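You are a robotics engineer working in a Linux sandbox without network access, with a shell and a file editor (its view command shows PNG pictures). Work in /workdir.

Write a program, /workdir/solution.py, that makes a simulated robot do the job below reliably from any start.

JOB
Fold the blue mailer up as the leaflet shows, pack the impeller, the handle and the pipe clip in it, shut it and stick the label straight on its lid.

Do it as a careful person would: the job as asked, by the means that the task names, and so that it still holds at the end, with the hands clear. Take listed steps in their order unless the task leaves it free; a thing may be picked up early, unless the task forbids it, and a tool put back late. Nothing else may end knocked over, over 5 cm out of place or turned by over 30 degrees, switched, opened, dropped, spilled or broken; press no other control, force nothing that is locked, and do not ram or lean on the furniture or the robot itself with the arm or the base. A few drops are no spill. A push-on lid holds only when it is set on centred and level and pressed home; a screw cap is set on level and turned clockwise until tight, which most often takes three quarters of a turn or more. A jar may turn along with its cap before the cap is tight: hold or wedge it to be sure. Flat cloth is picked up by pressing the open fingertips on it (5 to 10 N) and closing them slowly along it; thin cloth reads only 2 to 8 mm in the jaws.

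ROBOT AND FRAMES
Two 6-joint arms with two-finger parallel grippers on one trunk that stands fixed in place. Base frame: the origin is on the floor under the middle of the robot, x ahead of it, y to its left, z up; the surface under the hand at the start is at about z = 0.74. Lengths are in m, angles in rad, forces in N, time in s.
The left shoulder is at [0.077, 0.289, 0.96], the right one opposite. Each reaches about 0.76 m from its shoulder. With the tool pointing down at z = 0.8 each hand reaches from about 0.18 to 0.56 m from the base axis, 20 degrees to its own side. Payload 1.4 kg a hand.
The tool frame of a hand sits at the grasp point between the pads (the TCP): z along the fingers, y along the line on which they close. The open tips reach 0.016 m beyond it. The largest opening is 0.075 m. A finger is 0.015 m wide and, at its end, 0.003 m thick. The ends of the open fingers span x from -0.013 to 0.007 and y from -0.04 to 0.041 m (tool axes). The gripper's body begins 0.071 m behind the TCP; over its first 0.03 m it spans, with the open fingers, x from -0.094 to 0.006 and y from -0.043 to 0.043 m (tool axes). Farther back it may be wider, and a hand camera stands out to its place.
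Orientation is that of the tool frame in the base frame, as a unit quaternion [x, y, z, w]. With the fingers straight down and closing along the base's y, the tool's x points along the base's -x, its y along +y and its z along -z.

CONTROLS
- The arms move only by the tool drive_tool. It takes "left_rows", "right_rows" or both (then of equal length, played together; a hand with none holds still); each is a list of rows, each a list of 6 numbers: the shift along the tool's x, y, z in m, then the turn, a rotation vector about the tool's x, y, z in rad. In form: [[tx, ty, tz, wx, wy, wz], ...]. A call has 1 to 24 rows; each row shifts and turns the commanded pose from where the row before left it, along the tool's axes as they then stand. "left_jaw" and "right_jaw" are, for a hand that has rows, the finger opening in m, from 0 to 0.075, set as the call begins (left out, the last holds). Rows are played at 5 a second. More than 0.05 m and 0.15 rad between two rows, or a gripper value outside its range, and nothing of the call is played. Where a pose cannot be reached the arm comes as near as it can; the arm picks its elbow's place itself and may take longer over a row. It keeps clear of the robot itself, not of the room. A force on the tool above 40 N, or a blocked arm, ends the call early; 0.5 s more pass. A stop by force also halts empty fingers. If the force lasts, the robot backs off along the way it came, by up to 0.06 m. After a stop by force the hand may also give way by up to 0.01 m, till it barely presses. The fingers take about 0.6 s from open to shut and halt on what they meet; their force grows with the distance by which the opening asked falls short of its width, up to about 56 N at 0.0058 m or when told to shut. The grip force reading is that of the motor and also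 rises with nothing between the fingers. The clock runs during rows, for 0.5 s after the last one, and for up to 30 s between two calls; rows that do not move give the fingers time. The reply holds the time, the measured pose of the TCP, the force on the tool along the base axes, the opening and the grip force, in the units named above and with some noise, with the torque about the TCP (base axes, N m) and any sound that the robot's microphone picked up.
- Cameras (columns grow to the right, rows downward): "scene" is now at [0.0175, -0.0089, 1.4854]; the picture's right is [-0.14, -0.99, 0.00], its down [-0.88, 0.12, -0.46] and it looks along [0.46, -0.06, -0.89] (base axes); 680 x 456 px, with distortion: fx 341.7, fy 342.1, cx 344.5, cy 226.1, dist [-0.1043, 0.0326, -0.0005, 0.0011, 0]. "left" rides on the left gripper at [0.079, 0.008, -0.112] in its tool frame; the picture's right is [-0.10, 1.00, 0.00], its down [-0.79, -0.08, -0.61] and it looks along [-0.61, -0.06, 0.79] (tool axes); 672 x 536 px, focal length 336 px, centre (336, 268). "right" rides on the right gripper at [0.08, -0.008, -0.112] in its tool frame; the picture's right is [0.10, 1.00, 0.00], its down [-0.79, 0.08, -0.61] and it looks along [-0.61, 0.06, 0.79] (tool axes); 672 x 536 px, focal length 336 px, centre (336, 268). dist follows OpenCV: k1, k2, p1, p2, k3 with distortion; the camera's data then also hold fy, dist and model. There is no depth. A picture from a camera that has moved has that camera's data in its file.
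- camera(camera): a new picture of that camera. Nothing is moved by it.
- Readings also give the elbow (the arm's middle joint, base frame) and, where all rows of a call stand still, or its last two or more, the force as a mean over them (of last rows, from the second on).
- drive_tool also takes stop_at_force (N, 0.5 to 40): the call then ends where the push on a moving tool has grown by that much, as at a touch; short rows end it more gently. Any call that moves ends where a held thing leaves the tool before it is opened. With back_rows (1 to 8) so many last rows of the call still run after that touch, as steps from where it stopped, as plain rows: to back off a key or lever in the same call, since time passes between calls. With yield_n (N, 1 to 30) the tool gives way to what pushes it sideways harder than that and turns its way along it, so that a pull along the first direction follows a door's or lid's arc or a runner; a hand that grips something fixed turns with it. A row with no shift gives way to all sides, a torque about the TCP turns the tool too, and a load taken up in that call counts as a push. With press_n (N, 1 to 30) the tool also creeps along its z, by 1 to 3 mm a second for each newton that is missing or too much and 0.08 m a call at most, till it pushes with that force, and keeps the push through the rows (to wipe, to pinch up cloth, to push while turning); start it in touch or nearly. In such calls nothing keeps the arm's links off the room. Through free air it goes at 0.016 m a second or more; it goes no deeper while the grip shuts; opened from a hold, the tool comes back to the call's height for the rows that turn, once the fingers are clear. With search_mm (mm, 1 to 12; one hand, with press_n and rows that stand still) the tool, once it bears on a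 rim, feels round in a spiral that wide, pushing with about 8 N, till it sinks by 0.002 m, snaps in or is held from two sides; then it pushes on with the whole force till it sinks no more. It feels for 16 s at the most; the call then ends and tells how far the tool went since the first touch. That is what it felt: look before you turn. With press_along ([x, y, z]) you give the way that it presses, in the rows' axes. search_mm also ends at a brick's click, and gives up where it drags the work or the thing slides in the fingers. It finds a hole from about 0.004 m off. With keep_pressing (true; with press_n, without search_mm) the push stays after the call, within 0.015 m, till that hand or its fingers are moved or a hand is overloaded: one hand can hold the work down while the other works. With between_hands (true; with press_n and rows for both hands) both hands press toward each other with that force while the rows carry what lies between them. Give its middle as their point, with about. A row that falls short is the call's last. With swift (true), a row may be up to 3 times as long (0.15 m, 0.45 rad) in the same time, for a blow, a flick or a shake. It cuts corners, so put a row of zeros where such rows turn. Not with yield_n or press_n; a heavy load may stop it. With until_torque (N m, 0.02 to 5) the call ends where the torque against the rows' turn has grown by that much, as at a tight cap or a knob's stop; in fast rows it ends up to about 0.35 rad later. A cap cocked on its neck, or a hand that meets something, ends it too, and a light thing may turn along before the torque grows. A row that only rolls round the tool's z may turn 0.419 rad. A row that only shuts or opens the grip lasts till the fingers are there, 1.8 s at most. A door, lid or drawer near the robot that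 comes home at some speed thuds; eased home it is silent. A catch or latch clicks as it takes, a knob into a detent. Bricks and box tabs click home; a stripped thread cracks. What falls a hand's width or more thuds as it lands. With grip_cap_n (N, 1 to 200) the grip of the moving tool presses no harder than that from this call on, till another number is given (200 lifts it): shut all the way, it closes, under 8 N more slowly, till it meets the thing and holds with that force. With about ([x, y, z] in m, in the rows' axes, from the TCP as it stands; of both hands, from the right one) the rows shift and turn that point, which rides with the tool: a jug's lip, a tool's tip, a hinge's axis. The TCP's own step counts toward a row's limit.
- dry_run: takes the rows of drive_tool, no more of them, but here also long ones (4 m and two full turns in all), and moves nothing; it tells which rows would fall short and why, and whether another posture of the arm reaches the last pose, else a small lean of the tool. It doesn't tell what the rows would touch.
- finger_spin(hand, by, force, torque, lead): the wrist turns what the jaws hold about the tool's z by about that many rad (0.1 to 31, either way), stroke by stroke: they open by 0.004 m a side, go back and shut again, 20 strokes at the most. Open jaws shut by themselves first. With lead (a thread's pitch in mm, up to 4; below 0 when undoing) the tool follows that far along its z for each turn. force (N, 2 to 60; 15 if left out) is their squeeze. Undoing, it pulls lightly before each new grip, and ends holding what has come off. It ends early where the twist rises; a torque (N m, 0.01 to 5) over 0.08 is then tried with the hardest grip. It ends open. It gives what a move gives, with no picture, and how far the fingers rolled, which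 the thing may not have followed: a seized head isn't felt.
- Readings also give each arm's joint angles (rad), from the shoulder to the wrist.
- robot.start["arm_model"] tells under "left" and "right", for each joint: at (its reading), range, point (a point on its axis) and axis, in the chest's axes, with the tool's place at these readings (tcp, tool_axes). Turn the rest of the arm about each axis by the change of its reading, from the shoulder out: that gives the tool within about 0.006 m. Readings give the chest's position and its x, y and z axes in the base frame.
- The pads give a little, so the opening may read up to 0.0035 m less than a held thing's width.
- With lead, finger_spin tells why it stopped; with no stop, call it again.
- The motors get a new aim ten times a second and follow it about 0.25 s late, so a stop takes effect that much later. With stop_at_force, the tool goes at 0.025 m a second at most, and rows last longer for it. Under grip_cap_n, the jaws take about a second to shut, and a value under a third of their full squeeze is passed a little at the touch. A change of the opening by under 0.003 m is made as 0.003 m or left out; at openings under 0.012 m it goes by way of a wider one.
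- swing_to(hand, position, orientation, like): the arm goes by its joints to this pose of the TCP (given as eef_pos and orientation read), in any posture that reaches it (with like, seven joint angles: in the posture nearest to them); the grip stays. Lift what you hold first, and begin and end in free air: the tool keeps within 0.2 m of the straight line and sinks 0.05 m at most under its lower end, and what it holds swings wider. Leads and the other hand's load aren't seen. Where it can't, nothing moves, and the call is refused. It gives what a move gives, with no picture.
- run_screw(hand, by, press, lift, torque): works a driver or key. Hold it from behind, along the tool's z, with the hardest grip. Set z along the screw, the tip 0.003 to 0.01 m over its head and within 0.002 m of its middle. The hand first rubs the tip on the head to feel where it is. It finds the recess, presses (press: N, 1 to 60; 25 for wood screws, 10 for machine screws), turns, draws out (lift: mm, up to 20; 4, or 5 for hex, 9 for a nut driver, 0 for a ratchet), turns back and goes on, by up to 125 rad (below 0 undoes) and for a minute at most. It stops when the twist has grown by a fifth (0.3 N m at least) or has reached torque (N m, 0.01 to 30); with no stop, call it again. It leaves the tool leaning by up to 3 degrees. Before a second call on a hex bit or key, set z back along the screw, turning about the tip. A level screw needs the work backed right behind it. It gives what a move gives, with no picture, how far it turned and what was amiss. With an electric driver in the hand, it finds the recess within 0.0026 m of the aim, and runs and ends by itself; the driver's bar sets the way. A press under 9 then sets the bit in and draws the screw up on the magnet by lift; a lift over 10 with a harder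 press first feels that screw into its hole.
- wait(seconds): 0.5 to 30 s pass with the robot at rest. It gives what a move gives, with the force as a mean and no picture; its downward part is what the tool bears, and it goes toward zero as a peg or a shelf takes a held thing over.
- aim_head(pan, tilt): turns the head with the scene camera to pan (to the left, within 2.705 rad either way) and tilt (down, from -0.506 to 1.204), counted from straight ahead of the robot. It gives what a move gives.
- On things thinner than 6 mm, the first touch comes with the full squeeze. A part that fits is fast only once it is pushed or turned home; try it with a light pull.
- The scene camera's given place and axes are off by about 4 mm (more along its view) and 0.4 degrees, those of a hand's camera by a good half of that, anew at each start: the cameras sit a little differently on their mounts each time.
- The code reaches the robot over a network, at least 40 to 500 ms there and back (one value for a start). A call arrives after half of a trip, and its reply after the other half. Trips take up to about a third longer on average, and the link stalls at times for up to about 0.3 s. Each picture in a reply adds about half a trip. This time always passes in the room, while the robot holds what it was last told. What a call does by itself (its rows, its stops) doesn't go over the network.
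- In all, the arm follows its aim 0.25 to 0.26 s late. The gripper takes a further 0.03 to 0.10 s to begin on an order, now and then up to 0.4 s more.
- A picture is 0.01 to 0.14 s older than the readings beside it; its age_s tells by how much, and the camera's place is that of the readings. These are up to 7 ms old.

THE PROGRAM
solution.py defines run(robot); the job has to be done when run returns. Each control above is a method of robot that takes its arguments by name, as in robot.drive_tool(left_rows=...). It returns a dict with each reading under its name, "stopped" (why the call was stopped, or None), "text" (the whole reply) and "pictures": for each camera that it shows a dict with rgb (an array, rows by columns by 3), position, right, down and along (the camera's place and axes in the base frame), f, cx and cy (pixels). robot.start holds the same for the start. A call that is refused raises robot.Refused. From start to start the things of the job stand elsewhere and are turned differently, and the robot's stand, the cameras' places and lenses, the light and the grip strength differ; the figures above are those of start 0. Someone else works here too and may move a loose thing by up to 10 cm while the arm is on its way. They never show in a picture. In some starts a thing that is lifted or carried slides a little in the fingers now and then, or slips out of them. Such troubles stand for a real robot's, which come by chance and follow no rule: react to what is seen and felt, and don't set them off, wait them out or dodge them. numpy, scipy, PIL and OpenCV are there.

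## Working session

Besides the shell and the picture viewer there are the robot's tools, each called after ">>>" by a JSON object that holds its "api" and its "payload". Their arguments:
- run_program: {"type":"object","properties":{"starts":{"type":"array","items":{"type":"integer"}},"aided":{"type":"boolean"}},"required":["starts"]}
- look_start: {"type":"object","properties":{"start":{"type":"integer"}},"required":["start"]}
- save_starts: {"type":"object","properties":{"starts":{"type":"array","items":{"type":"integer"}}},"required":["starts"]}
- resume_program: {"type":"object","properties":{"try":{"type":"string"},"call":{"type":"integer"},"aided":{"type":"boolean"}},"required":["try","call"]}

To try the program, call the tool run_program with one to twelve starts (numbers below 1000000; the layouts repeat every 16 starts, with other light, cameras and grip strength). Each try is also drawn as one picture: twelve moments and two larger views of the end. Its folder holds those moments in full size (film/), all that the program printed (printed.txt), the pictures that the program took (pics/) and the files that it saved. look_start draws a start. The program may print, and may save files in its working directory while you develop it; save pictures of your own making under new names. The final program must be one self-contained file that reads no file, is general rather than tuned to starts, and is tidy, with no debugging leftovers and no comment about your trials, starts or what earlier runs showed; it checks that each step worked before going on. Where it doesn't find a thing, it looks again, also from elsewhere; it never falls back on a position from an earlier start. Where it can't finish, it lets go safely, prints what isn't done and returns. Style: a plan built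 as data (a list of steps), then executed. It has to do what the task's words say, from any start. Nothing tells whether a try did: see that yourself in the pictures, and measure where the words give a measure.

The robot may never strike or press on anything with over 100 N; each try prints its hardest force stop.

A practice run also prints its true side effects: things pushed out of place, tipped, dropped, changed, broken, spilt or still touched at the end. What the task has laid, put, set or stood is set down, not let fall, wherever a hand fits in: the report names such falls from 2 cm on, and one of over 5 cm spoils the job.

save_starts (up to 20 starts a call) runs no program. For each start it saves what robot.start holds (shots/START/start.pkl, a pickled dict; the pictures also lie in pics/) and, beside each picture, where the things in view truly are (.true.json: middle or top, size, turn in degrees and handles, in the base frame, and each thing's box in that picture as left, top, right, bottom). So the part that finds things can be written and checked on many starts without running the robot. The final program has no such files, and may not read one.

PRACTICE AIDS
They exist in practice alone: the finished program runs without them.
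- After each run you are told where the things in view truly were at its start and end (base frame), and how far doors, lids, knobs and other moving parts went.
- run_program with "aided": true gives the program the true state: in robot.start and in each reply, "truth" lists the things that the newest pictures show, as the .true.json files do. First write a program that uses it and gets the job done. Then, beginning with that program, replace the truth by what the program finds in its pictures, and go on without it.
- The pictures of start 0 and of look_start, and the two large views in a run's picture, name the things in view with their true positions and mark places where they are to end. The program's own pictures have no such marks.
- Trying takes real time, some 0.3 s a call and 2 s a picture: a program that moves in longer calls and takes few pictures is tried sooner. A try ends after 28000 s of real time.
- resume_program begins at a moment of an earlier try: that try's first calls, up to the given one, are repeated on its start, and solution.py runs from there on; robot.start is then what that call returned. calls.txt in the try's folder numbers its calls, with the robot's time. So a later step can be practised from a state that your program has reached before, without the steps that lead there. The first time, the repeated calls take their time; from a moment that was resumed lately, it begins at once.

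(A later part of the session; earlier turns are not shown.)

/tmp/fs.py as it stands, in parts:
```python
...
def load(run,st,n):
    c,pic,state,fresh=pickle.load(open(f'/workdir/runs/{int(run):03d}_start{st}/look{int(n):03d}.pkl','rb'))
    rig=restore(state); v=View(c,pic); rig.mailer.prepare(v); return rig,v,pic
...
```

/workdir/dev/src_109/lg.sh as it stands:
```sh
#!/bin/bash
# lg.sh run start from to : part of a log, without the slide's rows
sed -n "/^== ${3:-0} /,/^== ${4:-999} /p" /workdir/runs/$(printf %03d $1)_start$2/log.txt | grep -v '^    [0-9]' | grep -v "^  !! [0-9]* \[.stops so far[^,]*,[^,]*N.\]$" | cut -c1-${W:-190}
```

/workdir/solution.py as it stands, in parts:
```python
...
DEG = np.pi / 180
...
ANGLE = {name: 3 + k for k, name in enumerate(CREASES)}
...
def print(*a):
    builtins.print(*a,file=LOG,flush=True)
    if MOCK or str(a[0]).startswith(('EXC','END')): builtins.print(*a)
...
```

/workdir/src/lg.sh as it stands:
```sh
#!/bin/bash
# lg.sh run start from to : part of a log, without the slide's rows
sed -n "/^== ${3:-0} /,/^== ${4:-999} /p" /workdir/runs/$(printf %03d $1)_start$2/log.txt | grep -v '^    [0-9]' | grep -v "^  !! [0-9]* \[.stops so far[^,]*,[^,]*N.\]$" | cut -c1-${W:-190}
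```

```bash
cd /workdir/src; cat d_track.py
```

```text
# ---------------------------------------------------------------- seeing

class View:
    """A picture with its lens, its colours evened out, and the camera's pose."""

    def __init__(self, name, picture):
        self.name = name
        self.focus = np.array([picture["f"], picture.get("fy", picture["f"])])
        self.centre = np.array([picture["cx"], picture["cy"]])
        self.dist = np.array(picture.get("dist", np.zeros(5)))
        axes = np.c_[picture["right"], picture["down"], picture["along"]]
        self.told = pose(picture["position"], Rotation.from_matrix(axes).as_matrix())
        self.pose = self.told
        rgb = cv2.GaussianBlur(np.asarray(picture["rgb"]).astype(np.float32), (0, 0), 0.6)
        spread = (rgb.max(2) - rgb.min(2)) / (rgb.max(2) + 1)
        grey = rgb[(spread < 0.3) & (rgb.mean(2) > 70)]
        white = np.median(grey / grey.mean(1)[:, None], 0) if len(grey) > 2000 else np.ones(3)
        self.rgb = rgb / white.astype(np.float32)
        self.blue = self.rgb[..., 2] - self.rgb[..., 0]
        self.tint = self.blue / (self.rgb[..., 2] + self.rgb[..., 0] + 20)
        self.hidden = np.zeros(self.blue.shape, np.uint8)

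    @property
    def eye(self):
        return self.pose[:3, 3]

    def depth(self, points):
        return (points - self.eye) @ self.pose[:3, 2]

    def project(self, points):
        local = (points - self.eye) @ self.pose[:3, :3]
        x, y = (local[:, :2] / np.maximum(local[:, 2:], 0.005)).T
        k1, k2, p1, p2, k3 = self.dist
        r = np.minimum(x * x + y * y, 2.0)
        gain = 1 + k1 * r + k2 * r * r + k3 * r ** 3
        flat = np.c_[x * gain + 2 * p1 * x * y + p2 * (r + 2 * x * x),
                     y * gain + p1 * (r + 2 * y * y) + 2 * p2 * x * y]
        return flat * self.focus + self.centre

    def hide(self, hulls):
        """Mark what the robot's own parts cover."""
        self.hidden[:] = 0
        for corners in hulls:
            corners = corners[self.depth(corners) > 0.015]
            if len(corners) > 2:
                outline = cv2.convexHull(np.clip(self.project(corners), -9000, 9000).astype(np.int32))
                cv2.fillConvexPoly(self.hidden, outline, 1)
        self.hidden = cv2.dilate(self.hidden, np.ones((7, 7), np.uint8))

    def weigh(self):
        """A coarse map: 1 where the picture is blue, -1 where it isn't, 0 where it can't tell."""
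        self.shrink = 4 if self.name in HANDS else 2
        evidence = np.clip((self.tint - 0.17) / 0.08, -1, 1) * (1 - self.hidden)
        evidence[(evidence < 0) & (self.rgb.max(2) < 45)] = 0
        self.evidence = cv2.resize(evidence, None, fx=1 / self.shrink, fy=1 / self.shrink, interpolation=cv2.INTER_AREA)

    def paint(self, mask, corners):
        """Add a convex polygon to a mask of the coarse map's size."""
        depth = self.depth(corners) - 0.02
        if depth.min() < 0:
            after, beyond = np.roll(corners, -1, 0), np.roll(depth, -1)
            cuts = corners + (after - corners) * (depth / (depth - beyond + 1e-12))[:, None]
            corners = np.stack([corners, cuts], 1)[np.c_[depth >= 0, depth * beyond < 0]]
        if len(corners) > 2:
            pixels = (self.project(corners) + 0.5) / self.shrink - 0.5
            cv2.fillConvexPoly(mask, np.round(pixels * 8).astype(np.int32), 1, shift=3)

    def sample(self, image, pixels, outside=0.0, order=1):
        return map_coordinates(image, [pixels[..., 1], pixels[..., 0]], order=order, cval=outside)

    def covered(self, pixels):
        return self.sample(self.hidden, pixels, 1, 0) > 0

    def blue_ends(self, pixels, normals, radius):
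        """How far along each normal the blue ends, the nearest such place within radius, or nan."""
        steps = np.arange(-np.ceil(radius.max()) - 3, np.ceil(radius.max()) + 3.1, 0.5)
        line = pixels[:, None] + normals[:, None] * steps[None, :, None]
        blue, tint, covered = self.sample(self.blue, line), self.sample(self.tint, line), self.covered(line)
        n = len(steps)

        def at(values, k):
            return values[:, 6 + k:n - 6 + k]

        inside = (at(blue, -3) + at(blue, -5)) / 2
        good = (at(tint, -4) > 0.22) & (at(tint, -6) > 0.22) & ~at(covered, -4) & ~at(covered, 4)
        good &= np.minimum(at(tint, 2), at(tint, 4)) < 0.55 * at(tint, -5)
        good &= np.minimum(at(blue, 2), at(blue, 4)) < 0.5 * inside
        slope = [at(blue, k - 1) - at(blue, k + 1) for k in (-1, 0, 1)]
        good &= (slope[1] >= slope[0]) & (slope[1] > slope[2]) & (slope[1] > 0.17 * inside)
        found = steps[6:-6] + 0.25 * (slope[0] - slope[2]) / np.minimum(slope[0] - 2 * slope[1] + slope[2], -1e-3)
        found = np.where(good & (np.abs(steps[6:-6]) <= radius[:, None]), found, np.inf)
        best = found[np.arange(len(found)), np.abs(found).argmin(1)]
        return np.where(np.isfinite(best), best, np.nan)


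PLACE = np.arange(3)
ANGLE = {name: 3 + k for k, name in enumerate(CREASES)}
OFFSET = {hand: 3 + len(CREASES) + 6 * k + np.arange(6) for k, hand in enumerate(HANDS)}
MOUNT = {name: 15 + len(CREASES) + 6 * k + np.arange(6) for k, name in enumerate(HANDS + ("scene",))}
PLAY = np.array([6, 5, 7, 6, 4, 4]) * 1e-3


class Tracker:
    """A Kalman filter over the mailer's place and creases and the errors of arms and cameras.

    It fits the outlines of the panels to the edges of the blue in a picture."""

    def __init__(self, arms):
        self.arms = arms
        sigma = np.full(MOUNT["scene"][-1] + 1, 0.3 * DEG)
        for hand in HANDS:
            sigma[OFFSET[hand]] = 0.02, 0.025, 0.025, 0.025, 0.035, 0.04
            sigma[MOUNT[hand]] = [0.002] * 3 + [0.25 * DEG] * 3
        sigma[MOUNT["scene"]] = [0.003, 0.003, 0.005] + [0.35 * DEG] * 3
        self.x, self.cov = np.zeros(len(sigma)), np.diag(sigma ** 2)
        self.seen_at = {hand: (arms[hand].q, arms[hand].load) for hand in HANDS}
        self.holder = self.held_at = None
        self.laden, self.settled = set(), set()

    @property
    def frame(self):
        return pose((*self.x[:2], TABLE), turn((0, 0, self.x[2])))

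    @property
    def creases(self):
        return self.x[3:3 + len(CREASES)]

    @property
    def poses(self):
        return panel_poses(self.frame, self.creases)

    def posed(self, name, *degrees):
        """The pose that a panel would have with its crease, and those of its forebears, at these angles."""
        angles, crease = self.creases.copy(), name
        for value in degrees:
            angles[CREASES.index(crease)], crease = value * DEG, PANELS[crease].parent
        return panel_poses(self.frame, angles)[name]

    def distance(self, points, frame=None):
        """How far points are from the card, with the mailer as it lies or in another frame."""
        gaps = []
        for name, m in panel_poses(self.frame if frame is None else frame, self.creases).items():
            local = carry(inverse(m), points)
            beside = np.maximum((local @ PANELS[name].normals.T - PANELS[name].reach).max(1), 0)
            gaps.append(np.hypot(beside, local[:, 2]))
        return np.min(gaps, 0) - CARD / 2

    def angle(self, name):
        return self.x[ANGLE[name]] / DEG

    def doubt(self, name):
        return np.sqrt(self.cov[ANGLE[name], ANGLE[name]]) / DEG

    def loosen(self, index, sigma):
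        self.cov[index, index] += np.square(sigma)

    def expect(self, name, degrees, within):
        k = ANGLE[name]
        self.cov[k, :] = self.cov[:, k] = 0
        self.x[k], self.cov[k, k] = degrees * DEG, (within * DEG) ** 2

    def settle(self, name, degrees, within):
        """Note that a crease has its last shape."""
        self.expect(name, degrees, within)
        self.settled.add(name)

    def shaken(self, mm, degrees):
        self.loosen(PLACE, (mm * MM, mm * MM, degrees * DEG))

    def ride(self, hand):
        """From now on the mailer moves with this hand, or with none."""
        self.holder, self.held_at = hand, hand and self.arms[hand].q

    def follow_holder(self):
        if self.holder:
            arm = self.arms[self.holder]
            before, now = (arm.chain(q + arm.offset)[0] for q in (self.held_at, arm.q))
            spin = turn_of(now[:3, :3] @ before[:3, :3].T)[2]
            self.x[:2] = (now[:3, 3] + turn((0, 0, spin)) @ (self.frame - before)[:3, 3])[:2]
            self.x[2] += spin
            self.held_at = arm.q

    def place_camera(self, view):
        """Put the view where the camera truly is; returns the axes and points of the arm's joints."""
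        mount = self.x[MOUNT[view.name]]
        view.pose = view.told @ pose(mount[:3], turn(mount[3:]))
        for hand, arm in self.arms.items():
            arm.offset = self.x[OFFSET[hand]]
        if view.name in HANDS:
            arm = self.arms[view.name]
            true, points, axes = arm.chain(arm.q + arm.offset)
            view.pose = true @ inverse(arm.chain(arm.q)[0]) @ view.pose
            return axes, points

    def prepare(self, view, *hulls):
        if view.name in HANDS:
            arm, (q, load) = self.arms[view.name], self.seen_at[view.name]
            self.loosen(OFFSET[view.name], PLAY * min(1.3, 0.15 + np.linalg.norm(arm.q - q) / 0.5))
            self.loosen(OFFSET[view.name], np.minimum(0.012, 0.25 * np.abs(arm.load - load)))
            self.seen_at[view.name] = arm.q, arm.load
        self.place_camera(view)
        plinth = np.array(list(product((0, PLINTH[0] + 0.008), np.linspace(-0.46, 0.46, 9), PLINTH[1:])))
        hulls = [*hulls] if view.name in HANDS else [*hulls, plinth]
        for hand, arm in self.arms.items():
            parts, camera = arm.hulls()
            hulls += parts[:3] if hand == view.name else parts + [camera]
        view.hide(hulls)
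        view.weigh()

    def outline(self, view, wanted=slice(None)):
        """The rim points that should show as edges: index, place, pixel, normal, pixels per metre."""
        poses = self.poses
        index = np.arange(len(RIM))[wanted]
        m = np.array(list(poses.values()))[RIM_PANEL[index]]
        points = np.einsum("nij,nj->ni", m[:, :3, :3], RIM[index]) + m[:, :3, 3]
        out, face = np.einsum("nij,nj->ni", m[:, :3, :3], RIM_OUT[index]), m[:, :3, 2]
        sight = view.eye - points
        far = np.linalg.norm(sight, axis=1)
        sight /= far[:, None]
        facing = (face * sight).sum(1)
        points = points + face * np.sign(facing)[:, None] * CARD / 2
        across = np.cross(np.cross(out, face), sight)
        across *= (np.sign((across * out).sum(1)) / (np.linalg.norm(across, axis=1) + 1e-9))[:, None]
        pixels = view.project(points)
        along = view.project(points + np.cross(out, face) * MM) - pixels
        normals = along[:, ::-1] * (1, -1) / (np.linalg.norm(along, axis=1)[:, None] + 1e-9)
        scale = ((view.project(points + across * MM) - pixels) * normals).sum(1) / MM
        normals *= np.sign(scale)[:, None]
        scale = np.abs(scale)
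        gap = across * (3 / (scale + 1e-9))[:, None]
        ok = (view.depth(points) > 0.03) & (np.abs(facing) > 0.12) & ~view.covered(pixels)
        ok &= np.abs(first_hit(poses, view.eye, points - gap) - 1) * far < 0.001 + 5 / (scale * np.abs(facing) + 1e-9)
        behind = first_hit(poses, view.eye, points + gap)
        ok &= np.isinf(behind) | (RIM_CUT[index] & ((out * sight).sum(1) * CARD * scale > 1.2) & (behind > 1))
        return index[ok], points[ok], pixels[ok], normals[ok], (across * scale[:, None])[ok]

    def slopes(self, view, index, points, gain):
        """How each edge moves in the picture with each unknown."""
        moment = np.cross(points, gain)

        def turning(axes, pivots):
            return moment @ axes.T + gain @ np.cross(pivots, axes).T

        poses, jac = self.poses, np.zeros((len(index), len(self.x)))
        jac[:, :2] = gain[:, :2]
        jac[:, 2:3] = turning(np.array([[0, 0, 1.0]]), self.frame[:3, 3])
        axes = np.array([poses[n][:3, :3] @ PANELS[n].axis for n in CREASES])
        pivots = np.array([carry(poses[n], PANELS[n].point) for n in CREASES])
        jac[:, 3:3 + len(CREASES)] = turning(axes, pivots) * RIM_MOVED[index]
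        if view.name in HANDS:
            jac[:, OFFSET[view.name]] = -turning(*self.place_camera(view))
        jac[:, MOUNT[view.name]] = -np.c_[gain @ view.pose[:3, :3], turning(view.pose[:3, :3].T, view.eye)]
        return jac

    def fit(self, view, wanted=slice(None), rounds=9):
        """Update from one picture. Returns, for the rim points in view, their index and whether they match."""
        start, prior = self.x.copy(), np.linalg.inv(self.cov)
        information = prior
        for k in range(rounds):
            self.place_camera(view)
            index, points, pixels, normals, gain = self.outline(view, wanted)
            if len(index) < 8:
                return index, np.zeros(len(index), bool)
            jac, scale = self.slopes(view, index, points, gain), np.linalg.norm(gain, axis=1)
            noise = np.hypot(0.5, scale * np.where(RIM_CUT[index], 0.5, 1.2) * MM)
            spread = np.sqrt(((jac @ self.cov) * jac).sum(1)) * 0.6 ** k
            miss = view.blue_ends(pixels, normals, np.clip(3 * spread, 1.5 + 2 * noise, 45))
            ok = np.isfinite(miss)
            step, loose = np.zeros(len(start)), np.hypot(noise, 0.6 * spread)[ok]
            for _ in range(4):
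                weight = 0.25 / noise[ok] ** 2 / (1 + ((miss[ok] - jac[ok] @ step) / loose) ** 2) ** 2
                weight *= (noise[ok] / loose) ** 1
                information = prior + jac[ok].T @ (weight[:, None] * jac[ok])
                step = np.linalg.solve(information, jac[ok].T @ (weight * miss[ok]) + prior @ (start - self.x))
            self.x = self.x + step
        self.cov = np.linalg.inv(information)
        self.place_camera(view)
        return index, np.abs(np.nan_to_num(miss, nan=99)) < 0.7 + 1.5 * noise

    def overlap(self, view, k=None, steps=(0,)):
        """How well the panels cover the blue and nothing else, with unknown k changed by each of the steps."""
        poses, still = self.poses, np.zeros(view.evidence.shape, np.uint8)
        corners = {name: carry(m, PANELS[name].corners) for name, m in poses.items()}
        crease = CREASES[k - 3] if k is not None and k > 2 else None
        moving = [name for name in PANELS if crease is None or hangs_on(name, crease)]
        for name in PANELS.keys() - moving:
            view.paint(still, corners[name])
        scores = []
        for step in steps:
            if crease:
                panel = PANELS[crease]
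                change = pivot(carry(poses[crease], panel.point), poses[crease][:3, :3] @ panel.axis * step)
            else:
                change = pivot(self.frame[:3, 3], (0, 0, step)) if k == 2 else pose(np.eye(3)[k or 0] * step)
            mask = still.copy()
            for name in moving:
                view.paint(mask, carry(change, corners[name]))
            scores.append(cv2.sumElems(view.evidence * mask)[0])
        return np.array(scores)

    def agreement(self, view):
        """The share of blue where the mailer should show bare, or 1 if little of it is in view."""
        masks = np.zeros((2, *view.evidence.shape), np.uint8)
        for name, m in self.poses.items():
            view.paint(masks[int(name in self.laden)], carry(m, PANELS[name].corners))
        seen = view.evidence[masks[0] > masks[1]]
        return (np.maximum(seen, 0).sum() + 100) / (np.abs(seen).sum() + 100)

    def relocate(self, view, xs, ys, yaws):
        """Search the mailer, folded as it is, from a grid of places. Returns how well it fits there."""
        def score(place):
            self.x[PLACE] = place
            return self.overlap(view)[0]

        def climb(place):
            for size in (1, 0.5, 0.25, 0.12):
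                steps = size * np.vstack([np.zeros(3), np.diag([0.03, 0.03, 0.25]), -np.diag([0.03, 0.03, 0.25])])
                for _ in range(6):
                    k = np.argmax([score(place + step) for step in steps])
                    place = place + steps[k]
                    if k == 0:
                        break
            return place

        starts = sorted(product(xs, ys, np.multiply(yaws, DEG)), key=score)[-8:]
        self.x[PLACE] = max((climb(np.array(place)) for place in starts), key=score)
        self.x[2] = (self.x[2] + np.pi) % (2 * np.pi) - np.pi
        self.cov[PLACE, :] = self.cov[:, PLACE] = 0
        self.shaken(8, 3)
        self.update(view)
        return self.agreement(view)

    def search_near(self, view, reach=0.06, swing=15):
        """Search the mailer round the place where it should be, so many metres and degrees either way."""
        x, y, yaw = (self.x[PLACE] + np.outer((-1, 0, 1), (reach, reach, swing * DEG))).T
        return self.relocate(view, x, y, yaw / DEG)

    def surprise(self, view):
        """The one change of the place or of a crease that explains the blue best: gain, unknown, new value."""
        options = []
        for k in (*PLACE, *(ANGLE[name] for name in CREASES if name not in self.settled)):
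            if k < 2:
                steps = np.array([-25, -16, -10, -5, 5, 10, 16, 25]) * MM
            elif k == 2:
                steps = np.array([-9, -5, -2.5, 2.5, 5, 9]) * DEG
            else:
                steps = np.array([-100, -80, -60, -45, -33, -24, -16, -10, -5, 5, 10, 16, 24, 33, 45, 60, 80]) * DEG
                angles = (self.x[k] + steps) / DEG
                steps = steps[(angles > (-40 if "back ear" in CREASES[k - 3] else -14)) & (angles < 146)]
            scores = self.overlap(view, k, np.r_[0, steps])
            gains = scores[1:] - scores[0] - 8 * np.log1p(steps ** 2 / self.cov[k, k]) - 10 * np.abs(steps)
            options.append((gains.max(), k, self.x[k] + steps[gains.argmax()]))
        return max(options)

    def update(self, view):
        """Update from one picture, giving up beliefs that it plainly contradicts. Returns as fit does."""
        start, cov = self.x.copy(), self.cov.copy()
        result = self.fit(view)
        for _ in range(4):
            gain, k, value = self.surprise(view)
            if gain < 0:
                break
            kept, score = (self.x, self.cov), self.overlap(view)[0] + result[1].sum()
            start[k], cov[k, :], cov[:, k] = value, 0, 0
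            cov[k, k] = (4 * MM if k < 2 else 2 * DEG if k == 2 else 5 * DEG) ** 2
            self.x, self.cov = start.copy(), cov.copy()
            other = self.fit(view)
            if self.overlap(view)[0] + other[1].sum() < score + 20:
                self.x, self.cov = kept
                self.place_camera(view)
                break
            result = other
        return result

    def find(self, view, name, low, high):
        """Search a crease's angle between two bounds; returns how many points of its outline show."""
        moved = RIM_MOVED[:, CREASES.index(name)]
        before, scores = self.angle(name), {}
        self.fit(view, ~moved, 6)
        for degrees in np.arange(low, high + 1, 1.5):
            self.x[ANGLE[name]] = degrees * DEG
            index, _, pixels, normals, gain = self.outline(view, moved)
            if len(index):
                radius = 1.5 + 2.5 * MM * np.linalg.norm(gain, axis=1)
                near = np.nan_to_num(1 - (view.blue_ends(pixels, normals, radius) / radius) ** 2)
                scores[degrees] = (near - 0.25).sum()
        if not scores or max(scores.values()) < 3:
            self.expect(name, before, (high - low) / 4)
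            return 0
        self.expect(name, max(scores, key=scores.get), 3)
        index, match = self.fit(view)
        return int(match[moved[index]].sum())
```

```bash
cd /workdir/src; cat /tmp/ck.py; cat z_dev.py; for s in 161 162 163 164 165 166 167 168 169 170 173 175; do echo "--- $s"; W=200 ./lg.sh 111 $s 18 20 | grep -v "^==" | cut -c1-200; done
```

```text
import sys,glob,pickle,re,os
run=sys.argv[1]; steps=[int(x) for x in sys.argv[2].split(',')]; names=sys.argv[3].split(',')
TN={'front':'front wall','back':'back wall','lid':'lid','tuck':'tuck flap'}
for s in('left','right'): TN.update({s[0]+'o':f'{s} outer wall',s[0]+'t':f'{s} wall top',s[0]+'i':f'{s} inner wall',s[0]+'fe':f'{s} front ear',s[0]+'be':f'{s} back ear',s[0]+'w':f'{s} lid wing'})
for d in sorted(glob.glob(f'/workdir/runs/{int(run):03d}_start*'),key=lambda d:int(d.split('start')[1])):
    out=[];seen=set()
    for f in sorted(glob.glob(d+'/ck*.pkl'),key=lambda f:int(re.findall(r'\d+',f)[-1])):
        k,st=pickle.load(open(f,'rb'))
        for w in steps:
            if k>=w and w not in seen:
                seen.add(w); T=st['rig']['truth']
                out.append(f"[{k}] "+' '.join(f"{n}{T.get('blue mailer '+TN[n],{}).get('now',-99):.0f}" for n in names))
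    print(d.split('start')[1].rjust(2),' | '.join(out))
# ---- dev harness
import pickle, traceback, zlib, base64, time
import builtins
LOG=open('log.txt','w')
def print(*a):
    builtins.print(*a,file=LOG,flush=True)
    if MOCK or str(a[0]).startswith(('EXC','END')): builtins.print(*a)
MOCK=False
np.set_printoptions(precision=1, suppress=True, linewidth=200)
TN={'front wall':'front','back wall':'back','lid':'lid','tuck flap':'tuck'}
for _s in HANDS: TN.update({f'{_s} outer wall':f'{_s} outer',f'{_s} wall top':f'{_s} top',f'{_s} inner wall':f'{_s} inner',f'{_s} front ear':f'{_s} front ear',f'{_s} back ear':f'{_s} back ear',f'{_s} lid wing':f'{_s} wing'})
def short(n): return ''.join(w[0] for w in n.split()) if ' ' in n else n
class DevRig(Rig):
    seed=False; clicks=0
    def __init__(s,robot):
        super().__init__(robot); s.truth={}; s.n=0; s.t=0; s.fresh={}; s.note(robot.start)
    def note(s,r):
        s.t=r.get('t',s.t)
        if r.get('truth'): s.fresh={}
        for t in r.get('truth',[]):
            s.truth[t['name']]=t
            if t['name'][12:] in TN and 'now' in t: s.fresh[TN[t['name'][12:]]]=t['now']
        T={t['name']:t for t in r.get('truth',[])}
        if T and 'blue mailer' not in T and 'blue mailer lid' in T and abs(T['blue mailer lid'].get('now',0)-90)<5 and 'blue mailer front wall' in T:
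            c,f=(np.array(T['blue mailer '+n]['centre']) for n in('lid','front wall')); s.truth['blue mailer']=dict(centre=c,yaw=round(np.arctan2(*(c-f)[1::-1])/DEG)-90,tilt=0)
        x=[l for l in r['text'].split('\n') if l and not l.startswith(('left_','right_','chest','head','t:','taken')) and 'joints allow' not in l and 'stops so far' not in l]
        if x or r['stopped']: print('  !!',s.n,str(x)[:170])
    def call(s,control,**a):
        r=super().call(control,**a); s.n+=1; s.note(r)
        if control=='camera': s.pic=r['pictures'][a['camera']]
        return r
    def state(rig): return dict(arms={h:rig.arms[h].__dict__ for h in HANDS},mailer={n:v for n,v in rig.mailer.__dict__.items() if n!='arms'},things={t.name:t.pose for t in (*rig.parts.values(),rig.label)},pinch=getattr(rig,'pinch',None) and rig.pinch.__dict__,rig={n:v for n,v in rig.__dict__.items() if n not in('robot','pic','arms','mailer','parts','label','pinch')})
    def reseed(s,pos=False):
        m=s.truth['blue mailer']; k=s.mailer
        d=np.r_[m['centre'][:2],(m['yaw']+90)*DEG]-k.x[:3]
        if pos or np.abs(d[:2]).max()>0.012 or abs(d[2])>3*DEG: k.x[:3]+=d; k.shaken(4,1.5)
        for n,a in s.fresh.items(): k.expect(n,a,1.5)
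    def picture(s,c,*h):
        if s.seed: s.reseed()
        v=super().picture(c,*h); s.view=None
        pickle.dump((c,s.pic,s.state(),s.fresh),open(f'look{s.n:03d}.pkl','wb'))
        return v
    def look(s,c,*h):
        n=s.n+1
        try: super().look(c,*h)
        finally:
            j,a,k,m=s.odd
            if j>0.012 or a<0.87 or k<0.55*m: print(f'  look{n} {c} {k}/{m} jump {j*1e3:.0f} agree {a:.2f}')
    def measure(s,name,likely,*a):
        r=super().measure(name,likely,*a); s.show(f"  measure {name} likely {likely:.0f} -> {'None' if r is None else '%.1f+-%.1f'%(r,s.mailer.doubt(name))} true {s.fresh.get(name,'?')}"); return r
    def show(s,tag,*hs):
        o=f'{tag} #{s.n} '
        for h in hs: o+=f"{h[0]}:{s.where(h)} F{np.round(s.arms[h].force@s.mailer.frame[:3,:3]).astype(int)} j{s.arms[h].jaw*1000:.1f}/{getattr(s.arms[h],'squeeze',0):.0f} "
        m=s.truth.get('blue mailer')
        b=m and (round(m['centre'][0]*500),round(m['centre'][1]*500),m['yaw'],m['tilt'],*np.round(s.mailer.x[:2]*300))
        if m and b!=s.__dict__.get('lastbox'): s.lastbox=b; o+=f"box({m['centre'][0]*1000:.0f},{m['centre'][1]*1000:.0f},{m['yaw']+90:.0f}{',t%d'%m['tilt'] if m['tilt'] else ''}) "+f"e({s.mailer.x[0]*1e3-m['centre'][0]*1e3:.0f},{s.mailer.x[1]*1e3-m['centre'][1]*1e3:.0f},{s.mailer.x[2]/DEG-m['yaw']-90:.0f}) "
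        said=s.__dict__.setdefault('said',{}); new={n:a for n,a in sorted(s.fresh.items()) if abs(a-said.get(n,0))>1.5}; said.update(new)
        o+=' '.join(f'{short(n)}={a:.0f}' for n,a in new.items())
        print(o)
def restore(st,robot=None):
    rig=DevRig.__new__(DevRig); rig.robot=robot
    rig.arms={h:Arm.__new__(Arm) for h in HANDS}; rig.mailer=Tracker.__new__(Tracker)
    for h in HANDS: rig.arms[h].__dict__.update(st['arms'][h]); rig.arms[h].limits[2,0]=STRAIGHT_ELBOW
    rig.taken_from=rig.pinch=None; rig.mailer.holder=None; rig.mailer.laden={'base'} if st['rig'].get('stage',0)>34 else set(); rig.mailer.settled=set(st['rig'].get('locked',()))|{n for n in CREASES if 'ear' in n and st['mailer']['x'][ANGLE[n]]>80*DEG}; rig.home=(*st['mailer']['x'][:2],st['mailer']['x'][2]/DEG); rig.mailer.__dict__.update(st['mailer'],arms=rig.arms); rig.parts,rig.label=make_parts(),make_label(); rig.__dict__.update(st['rig'])
    for t in (*rig.parts.values(),rig.label): t.pose=st.get('things',{}).get(t.name)
    if st.get('pinch'): rig.pinch=Pinch.__new__(Pinch); rig.pinch.__dict__.update(st['pinch'])
    rig.mailer.seen_at={h:v if type(v) is tuple else (v,rig.arms[h].load) for h,v in rig.mailer.seen_at.items()}; return rig
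class Stop(BaseException): pass
def stop(rig): raise Stop
def run(robot):
    global recover
    k0=0
    if RESUME:
        opts=[(*pickle.loads(zlib.decompress(base64.b64decode(b))),k) for b,k in RESUME]
        k0,st,k=min(opts,key=lambda o:abs(o[1]['rig']['t']-robot.start['t'])); rig=restore(st,robot); k0=k0 if k is None else k
    else: rig=DevRig(robot)
    if type(robot).__name__=='Mock': robot.attach(rig)
    skip=[k0]; rig.stage=k0
    def wrap(k,f):
        def step(rig,*a):
            if k<skip[0]: return
            skip[0]=0; rig.stage=k; rig.step=f.__name__
            print('==',k,f.__name__,*[x for x in a if len(str(x))<12],f'@{rig.n} t={rig.t:.0f}',*[f'{h[0]}-res {(m.sent-m.q-m.load)*1e3}' for h,m in rig.arms.items() if np.abs(m.sent-m.q-m.load).max()>0.042])
            pickle.dump((k,rig.state()),open(f'ck{rig.n}.pkl','wb'))
            try: f(rig,*a)
            except Trouble as e:
                print('EXC',k,f'@{rig.n}',str(e)[:110],[f.name for f in traceback.extract_tb(e.__traceback__)][1:4]); raise
        return step
    count=iter(range(999)); plan=[(aim,[(wrap(next(count),f),*a) for f,*a in steps]) for aim,steps in DEV]
    try: carry_out(rig,plan)
    except Stop: pass
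    except Exception as e: print('EXC',repr(e),[(f.name,f.lineno) for f in traceback.extract_tb(e.__traceback__)][1:])
    print('END',rig.stage,rig.n)
def upto(name,nth=0,extra=()):
    "PLAN cut before the nth step of that name"
    out=[]
    for aim,steps in PLAN:
        for i,(f,*a) in enumerate(steps):
            if f.__name__==name:
                if nth==0: return out+[(aim,steps[:i]+list(extra)+[(stop,)])]
                nth-=1
        out.append((aim,steps))
def _lab(s):
    if 'label' not in s.truth: return ''
    t=s.truth['label']; m=s.truth['blue mailer']; p=carry(inverse(pose((*m['centre'][:2],TABLE),about('z',m['yaw']+90))),np.array(t['centre']))*1e3
    return f"L{p.round()} yaw{t['yaw']-m['yaw']:.0f} t{t['tilt']} z{t.get('foot_top_z')} f{s.truth.get('label feeder',{}).get('centre')}"
DevRig.lab=_lab
def _part(s,p):
    p=s.parts[p] if type(p) is str else p; s.last=p.name
    if p.name not in s.truth: return ''
    t=s.truth[p.name]; c=np.array(t['centre']); m=s.truth['blue mailer']; b=carry(inverse(pose((*m['centre'][:2],TABLE),about('z',m['yaw']+90))),c)*1e3
    return f"T{(b if abs(b[1])<100 else c*1e3).round()} y{t['yaw']:.0f} t{t['tilt']} "+(f"e{(p.pose[:2,3]-c[:2])*1e3}" if p.pose is not None else '')
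DevRig.part=_part
--- 161
  arc 92 now 92 b2 shift[ 0.7  1.6 -2.3] #379 l:[ 65.7  56.2 205.5] F[ 3  0 -2] j0.0/38 back=89
  measure back likely 86 -> 86.6+-0.9 true 87.2 #382 back=87
front righted #383 r:[-54.9 -22.6  39.1] F[-3 -3 10] j2.3/53 box(407,66,-1) e(15,0,1) front=88
--- 162
  arc 92 now 91 b3 shift[ 1.8 -0.2 -1.7] #377 l:[ 67.   58.8 206.3] F[ 0 -1 -4] j0.0/41 box(419,65,-2) e(6,-1,0) back=89 lid=2
  measure back likely 86 -> 88.3+-0.9 true 88.7 #380 
front righted #381 r:[-52.5 -21.1  39.3] F[-4 -2 10] j2.3/57 box(421,67,-2) e(4,-3,0) front=88
--- 163
  arc 92 now 92 b0 shift[2.7 0.9 0. ] #442 l:[ 63.2  57.9 203.7] F[ 5  0 -2] j0.0/40 back=90 lid=2
  measure back likely 86 -> 85.8+-1.0 true 85.8 #445 back=86
front righted #446 r:[-54.3 -22.8  42.9] F[-3 -3  8] j2.5/56 
--- 164
  arc 92 now 93 b1 shift[6.3 0.5 2.1] #359 l:[ 61.1  57.7 204.3] F[ 4  0 -2] j0.0/38 box(415,64,-1) e(1,-2,0) back=90 lid=3
  measure back likely 86 -> 83.7+-1.0 true 84.3 #362 back=84
front righted #363 r:[-52.8 -24.1  36.7] F[-4 -2  7] j2.3/52 front=88
--- 165
  arc 92 now 93 b-0 shift[ 4.4  2.1 -1.7] #406 l:[ 62.   57.5 203.3] F[ 0 -1 -3] j0.0/39 back=92
  measure back likely 86 -> 85.1+-0.9 true 85.9 #409 back=86
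front righted #410 r:[-52.3 -22.3  43.2] F[-4 -2 10] j2.5/53 
--- 166
  arc 92 now 93 b-1 shift[5.2 1.5 1.4] #367 l:[ 61.8  56.6 202.3] F[ 3  0 -2] j0.0/44 back=90 lid=3
  measure back likely 86 -> 85.4+-1.0 true 85.8 #370 back=86
front righted #371 r:[-53.5 -22.9  39.7] F[-4 -3  9] j2.4/60 front=88
--- 167
  arc 92 now 92 b1 shift[3.  1.  0.2] #384 l:[ 62.9  57.  204.2] F[ 4  1 -1] j0.0/40 box(413,58,0) e(7,-2,0) back=90
  measure back likely 86 -> 83.4+-0.9 true 84.4 #387 back=84
front righted #388 r:[-53.3 -22.7  40. ] F[-3 -1  9] j2.2/56 box(416,61,0) e(4,-5,0) front=88
--- 168
  arc 92 now 93 b-0 shift[ 4.3  0.8 -1.8] #422 l:[ 62.3  57.4 203.1] F[ 3  0 -1] j0.0/42 box(427,81,0) e(-2,-10,-1) back=89 lid=4
  measure back likely 86 -> 88.0+-0.8 true 88.5 #425 lid=1
front righted #426 r:[-55.  -31.4  37.6] F[-3 -3  8] j2.2/59 front=88
--- 169
  arc 92 now 91 b3 shift[-0.8  2.9 -6.5] #390 l:[ 68.5  57.7 206.2] F[ 5 -1 -2] j0.0/36 back=89 lid=2
  measure back likely 86 -> 87.2+-0.7 true 87.7 #393 back=88
front righted #394 r:[-55.6 -26.3  38. ] F[-4 -4  7] j2.2/51 front=87
--- 170
  arc 92 now 92 b0 shift[ 3.7  2.2 -2.2] #383 l:[ 64.1  57.7 203.6] F[ 2  0 -3] j0.0/44 box(437,71,-2) e(-5,6,1) back=91
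  measure back likely 86 -> 85.4+-0.8 true 85.7 #386 back=86
front righted #387 r:[-58.3 -21.2  41.2] F[1 1 9] j2.4/60 front=82
--- 173
  arc 92 now 92 b-1 shift[ 2.9  2.2 -3.5] #439 l:[ 63.1  57.3 202.7] F[ 4 -1 -2] j0.0/42 back=90 lid=3
  measure back likely 86 -> 87.3+-0.9 true 88.0 #442 lo=27 lid=1
front righted #443 r:[-53.5 -22.7  40.8] F[-2 -3  9] j2.2/58 front=88
--- 175
  arc 92 now 93 b2 shift[ 1.  -0.1 -0.3] #502 l:[ 62.5  57.5 205.9] F[ 1 -1 -4] j0.0/42 box(419,55,-5) e(4,8,2) back=88 lid=4
  measure back likely 86 -> 85.7+-0.9 true 86.0 #505 back=86 lid=1
front righted #506 r:[-55.4 -23.   37.3] F[-3 -2  9] j2.2/58 front=87
```

```bash
cd /workdir; cat > /tmp/est.py <<'E'
import sys,glob,pickle,re
import numpy as np
sys.path.insert(0,'/workdir')
import os; os.chdir('/tmp')
from solution import ANGLE,DEG
from builtins import print
for run in sys.argv[1].split(','):
  for d in sorted(glob.glob(f'/workdir/runs/{int(run):03d}_start*')):
    out=[];seen=set()
    for f in sorted(glob.glob(d+'/ck*.pkl'),key=lambda f:int(re.findall(r'\d+',f)[-1])):
        k,st=pickle.load(open(f,'rb'))
        if k in (14,17,19,20) and k not in seen:
            seen.add(k); T=st['rig']['truth']; m=st['mailer']; a=ANGLE['front']
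            out.append(f"[{k}] est {m['x'][a]/DEG:.0f}+-{np.sqrt(m['cov'][a,a])/DEG:.1f} true {T['blue mailer front wall']['now']:.0f}")
    print(d.split('start')[1],' | '.join(out))
E
python3 /tmp/est.py 98,110,111; ls runs | tail -30 | tr '\n' ' '
```

```text
104 
143 [14] est 85+-2.4 true 83 | [17] est 84+-0.2 true 84 | [19] est 85+-0.2 true 84 | [20] est 88+-2.0 true 87
147 [14] est 86+-1.3 true 84 | [17] est 87+-0.2 true 87 | [19] est 87+-0.2 true 86 | [20] est 88+-2.0 true 87
148 [14] est 91+-4.9 true 84 | [17] est 86+-0.2 true 85 | [19] est 86+-0.2 true 85 | [20] est 88+-2.0 true 88
150 [14] est 87+-1.4 true 84 | [17] est 86+-0.2 true 85 | [19] est 86+-0.2 true 86 | [20] est 88+-2.0 true 88
161 [14] est 85+-3.0 true 84 | [17] est 86+-0.2 true 86 | [19] est 86+-0.2 true 85 | [20] est 88+-2.0 true 88
162 [14] est 85+-3.0 true 84 | [17] est 85+-0.2 true 84 | [19] est 85+-0.2 true 85 | [20] est 88+-2.0 true 88
163 [14] est 85+-3.0 true 83 | [17] est 86+-0.2 true 86 | [19] est 86+-0.2 true 85 | [20] est 88+-2.0 true 87
164 [14] est 85+-3.0 true 84 | [17] est 85+-0.2 true 84 | [19] est 85+-0.2 true 85 | [20] est 88+-2.0 true 88
165 [14] est 87+-1.3 true 84 | [17] est 87+-0.2 true 86 | [19] est 87+-0.2 true 85 | [20] est 88+-2.0 true 87
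166 [14] est 91+-4.7 true 84 | [17] est 86+-0.2 true 85 | [19] est 86+-0.2 true 86 | [20] est 88+-2.0 true 88
167 [14] est 91+-4.8 true 84 | [17] est 85+-0.2 true 84 | [19] est 85+-0.2 true 85 | [20] est 88+-2.0 true 88
168 [14] est 84+-0.8 true 85 | [17] est 86+-0.3 true 88 | [19] est 86+-0.3 true 86 | [20] est 88+-2.0 true 88
169 [14] est 88+-1.4 true 85 | [17] est 86+-0.2 true 86 | [19] est 86+-0.2 true 85 | [20] est 88+-2.0 true 87
170 [14] est 96+-4.6 true 84 | [17] est 95+-3.3 true 84 | [19] est 91+-2.6 true 85 | [20] est 88+-2.0 true 82
173 [14] est 85+-2.9 true 84 | [17] est 85+-0.2 true 84 | [19] est 85+-0.2 true 84 | [20] est 88+-2.0 true 88
175 [14] est 91+-4.7 true 84 | [17] est 85+-0.2 true 84 | [19] est 85+-0.2 true 84 | [20] est 88+-2.0 true 87
107_start140 108_start140 109_start137 109_start139 109_start140 109_start141 109_start143 109_start146 109_start147 109_start148 109_start149 109_start150 109_start151 109_start160 110_start143 110_start147 110_start148 110_start150 111_start161 111_start162 111_start163 111_start164 111_start165 111_start166 111_start167 111_start168 111_start169 111_start170 111_start173 111_start175 
```

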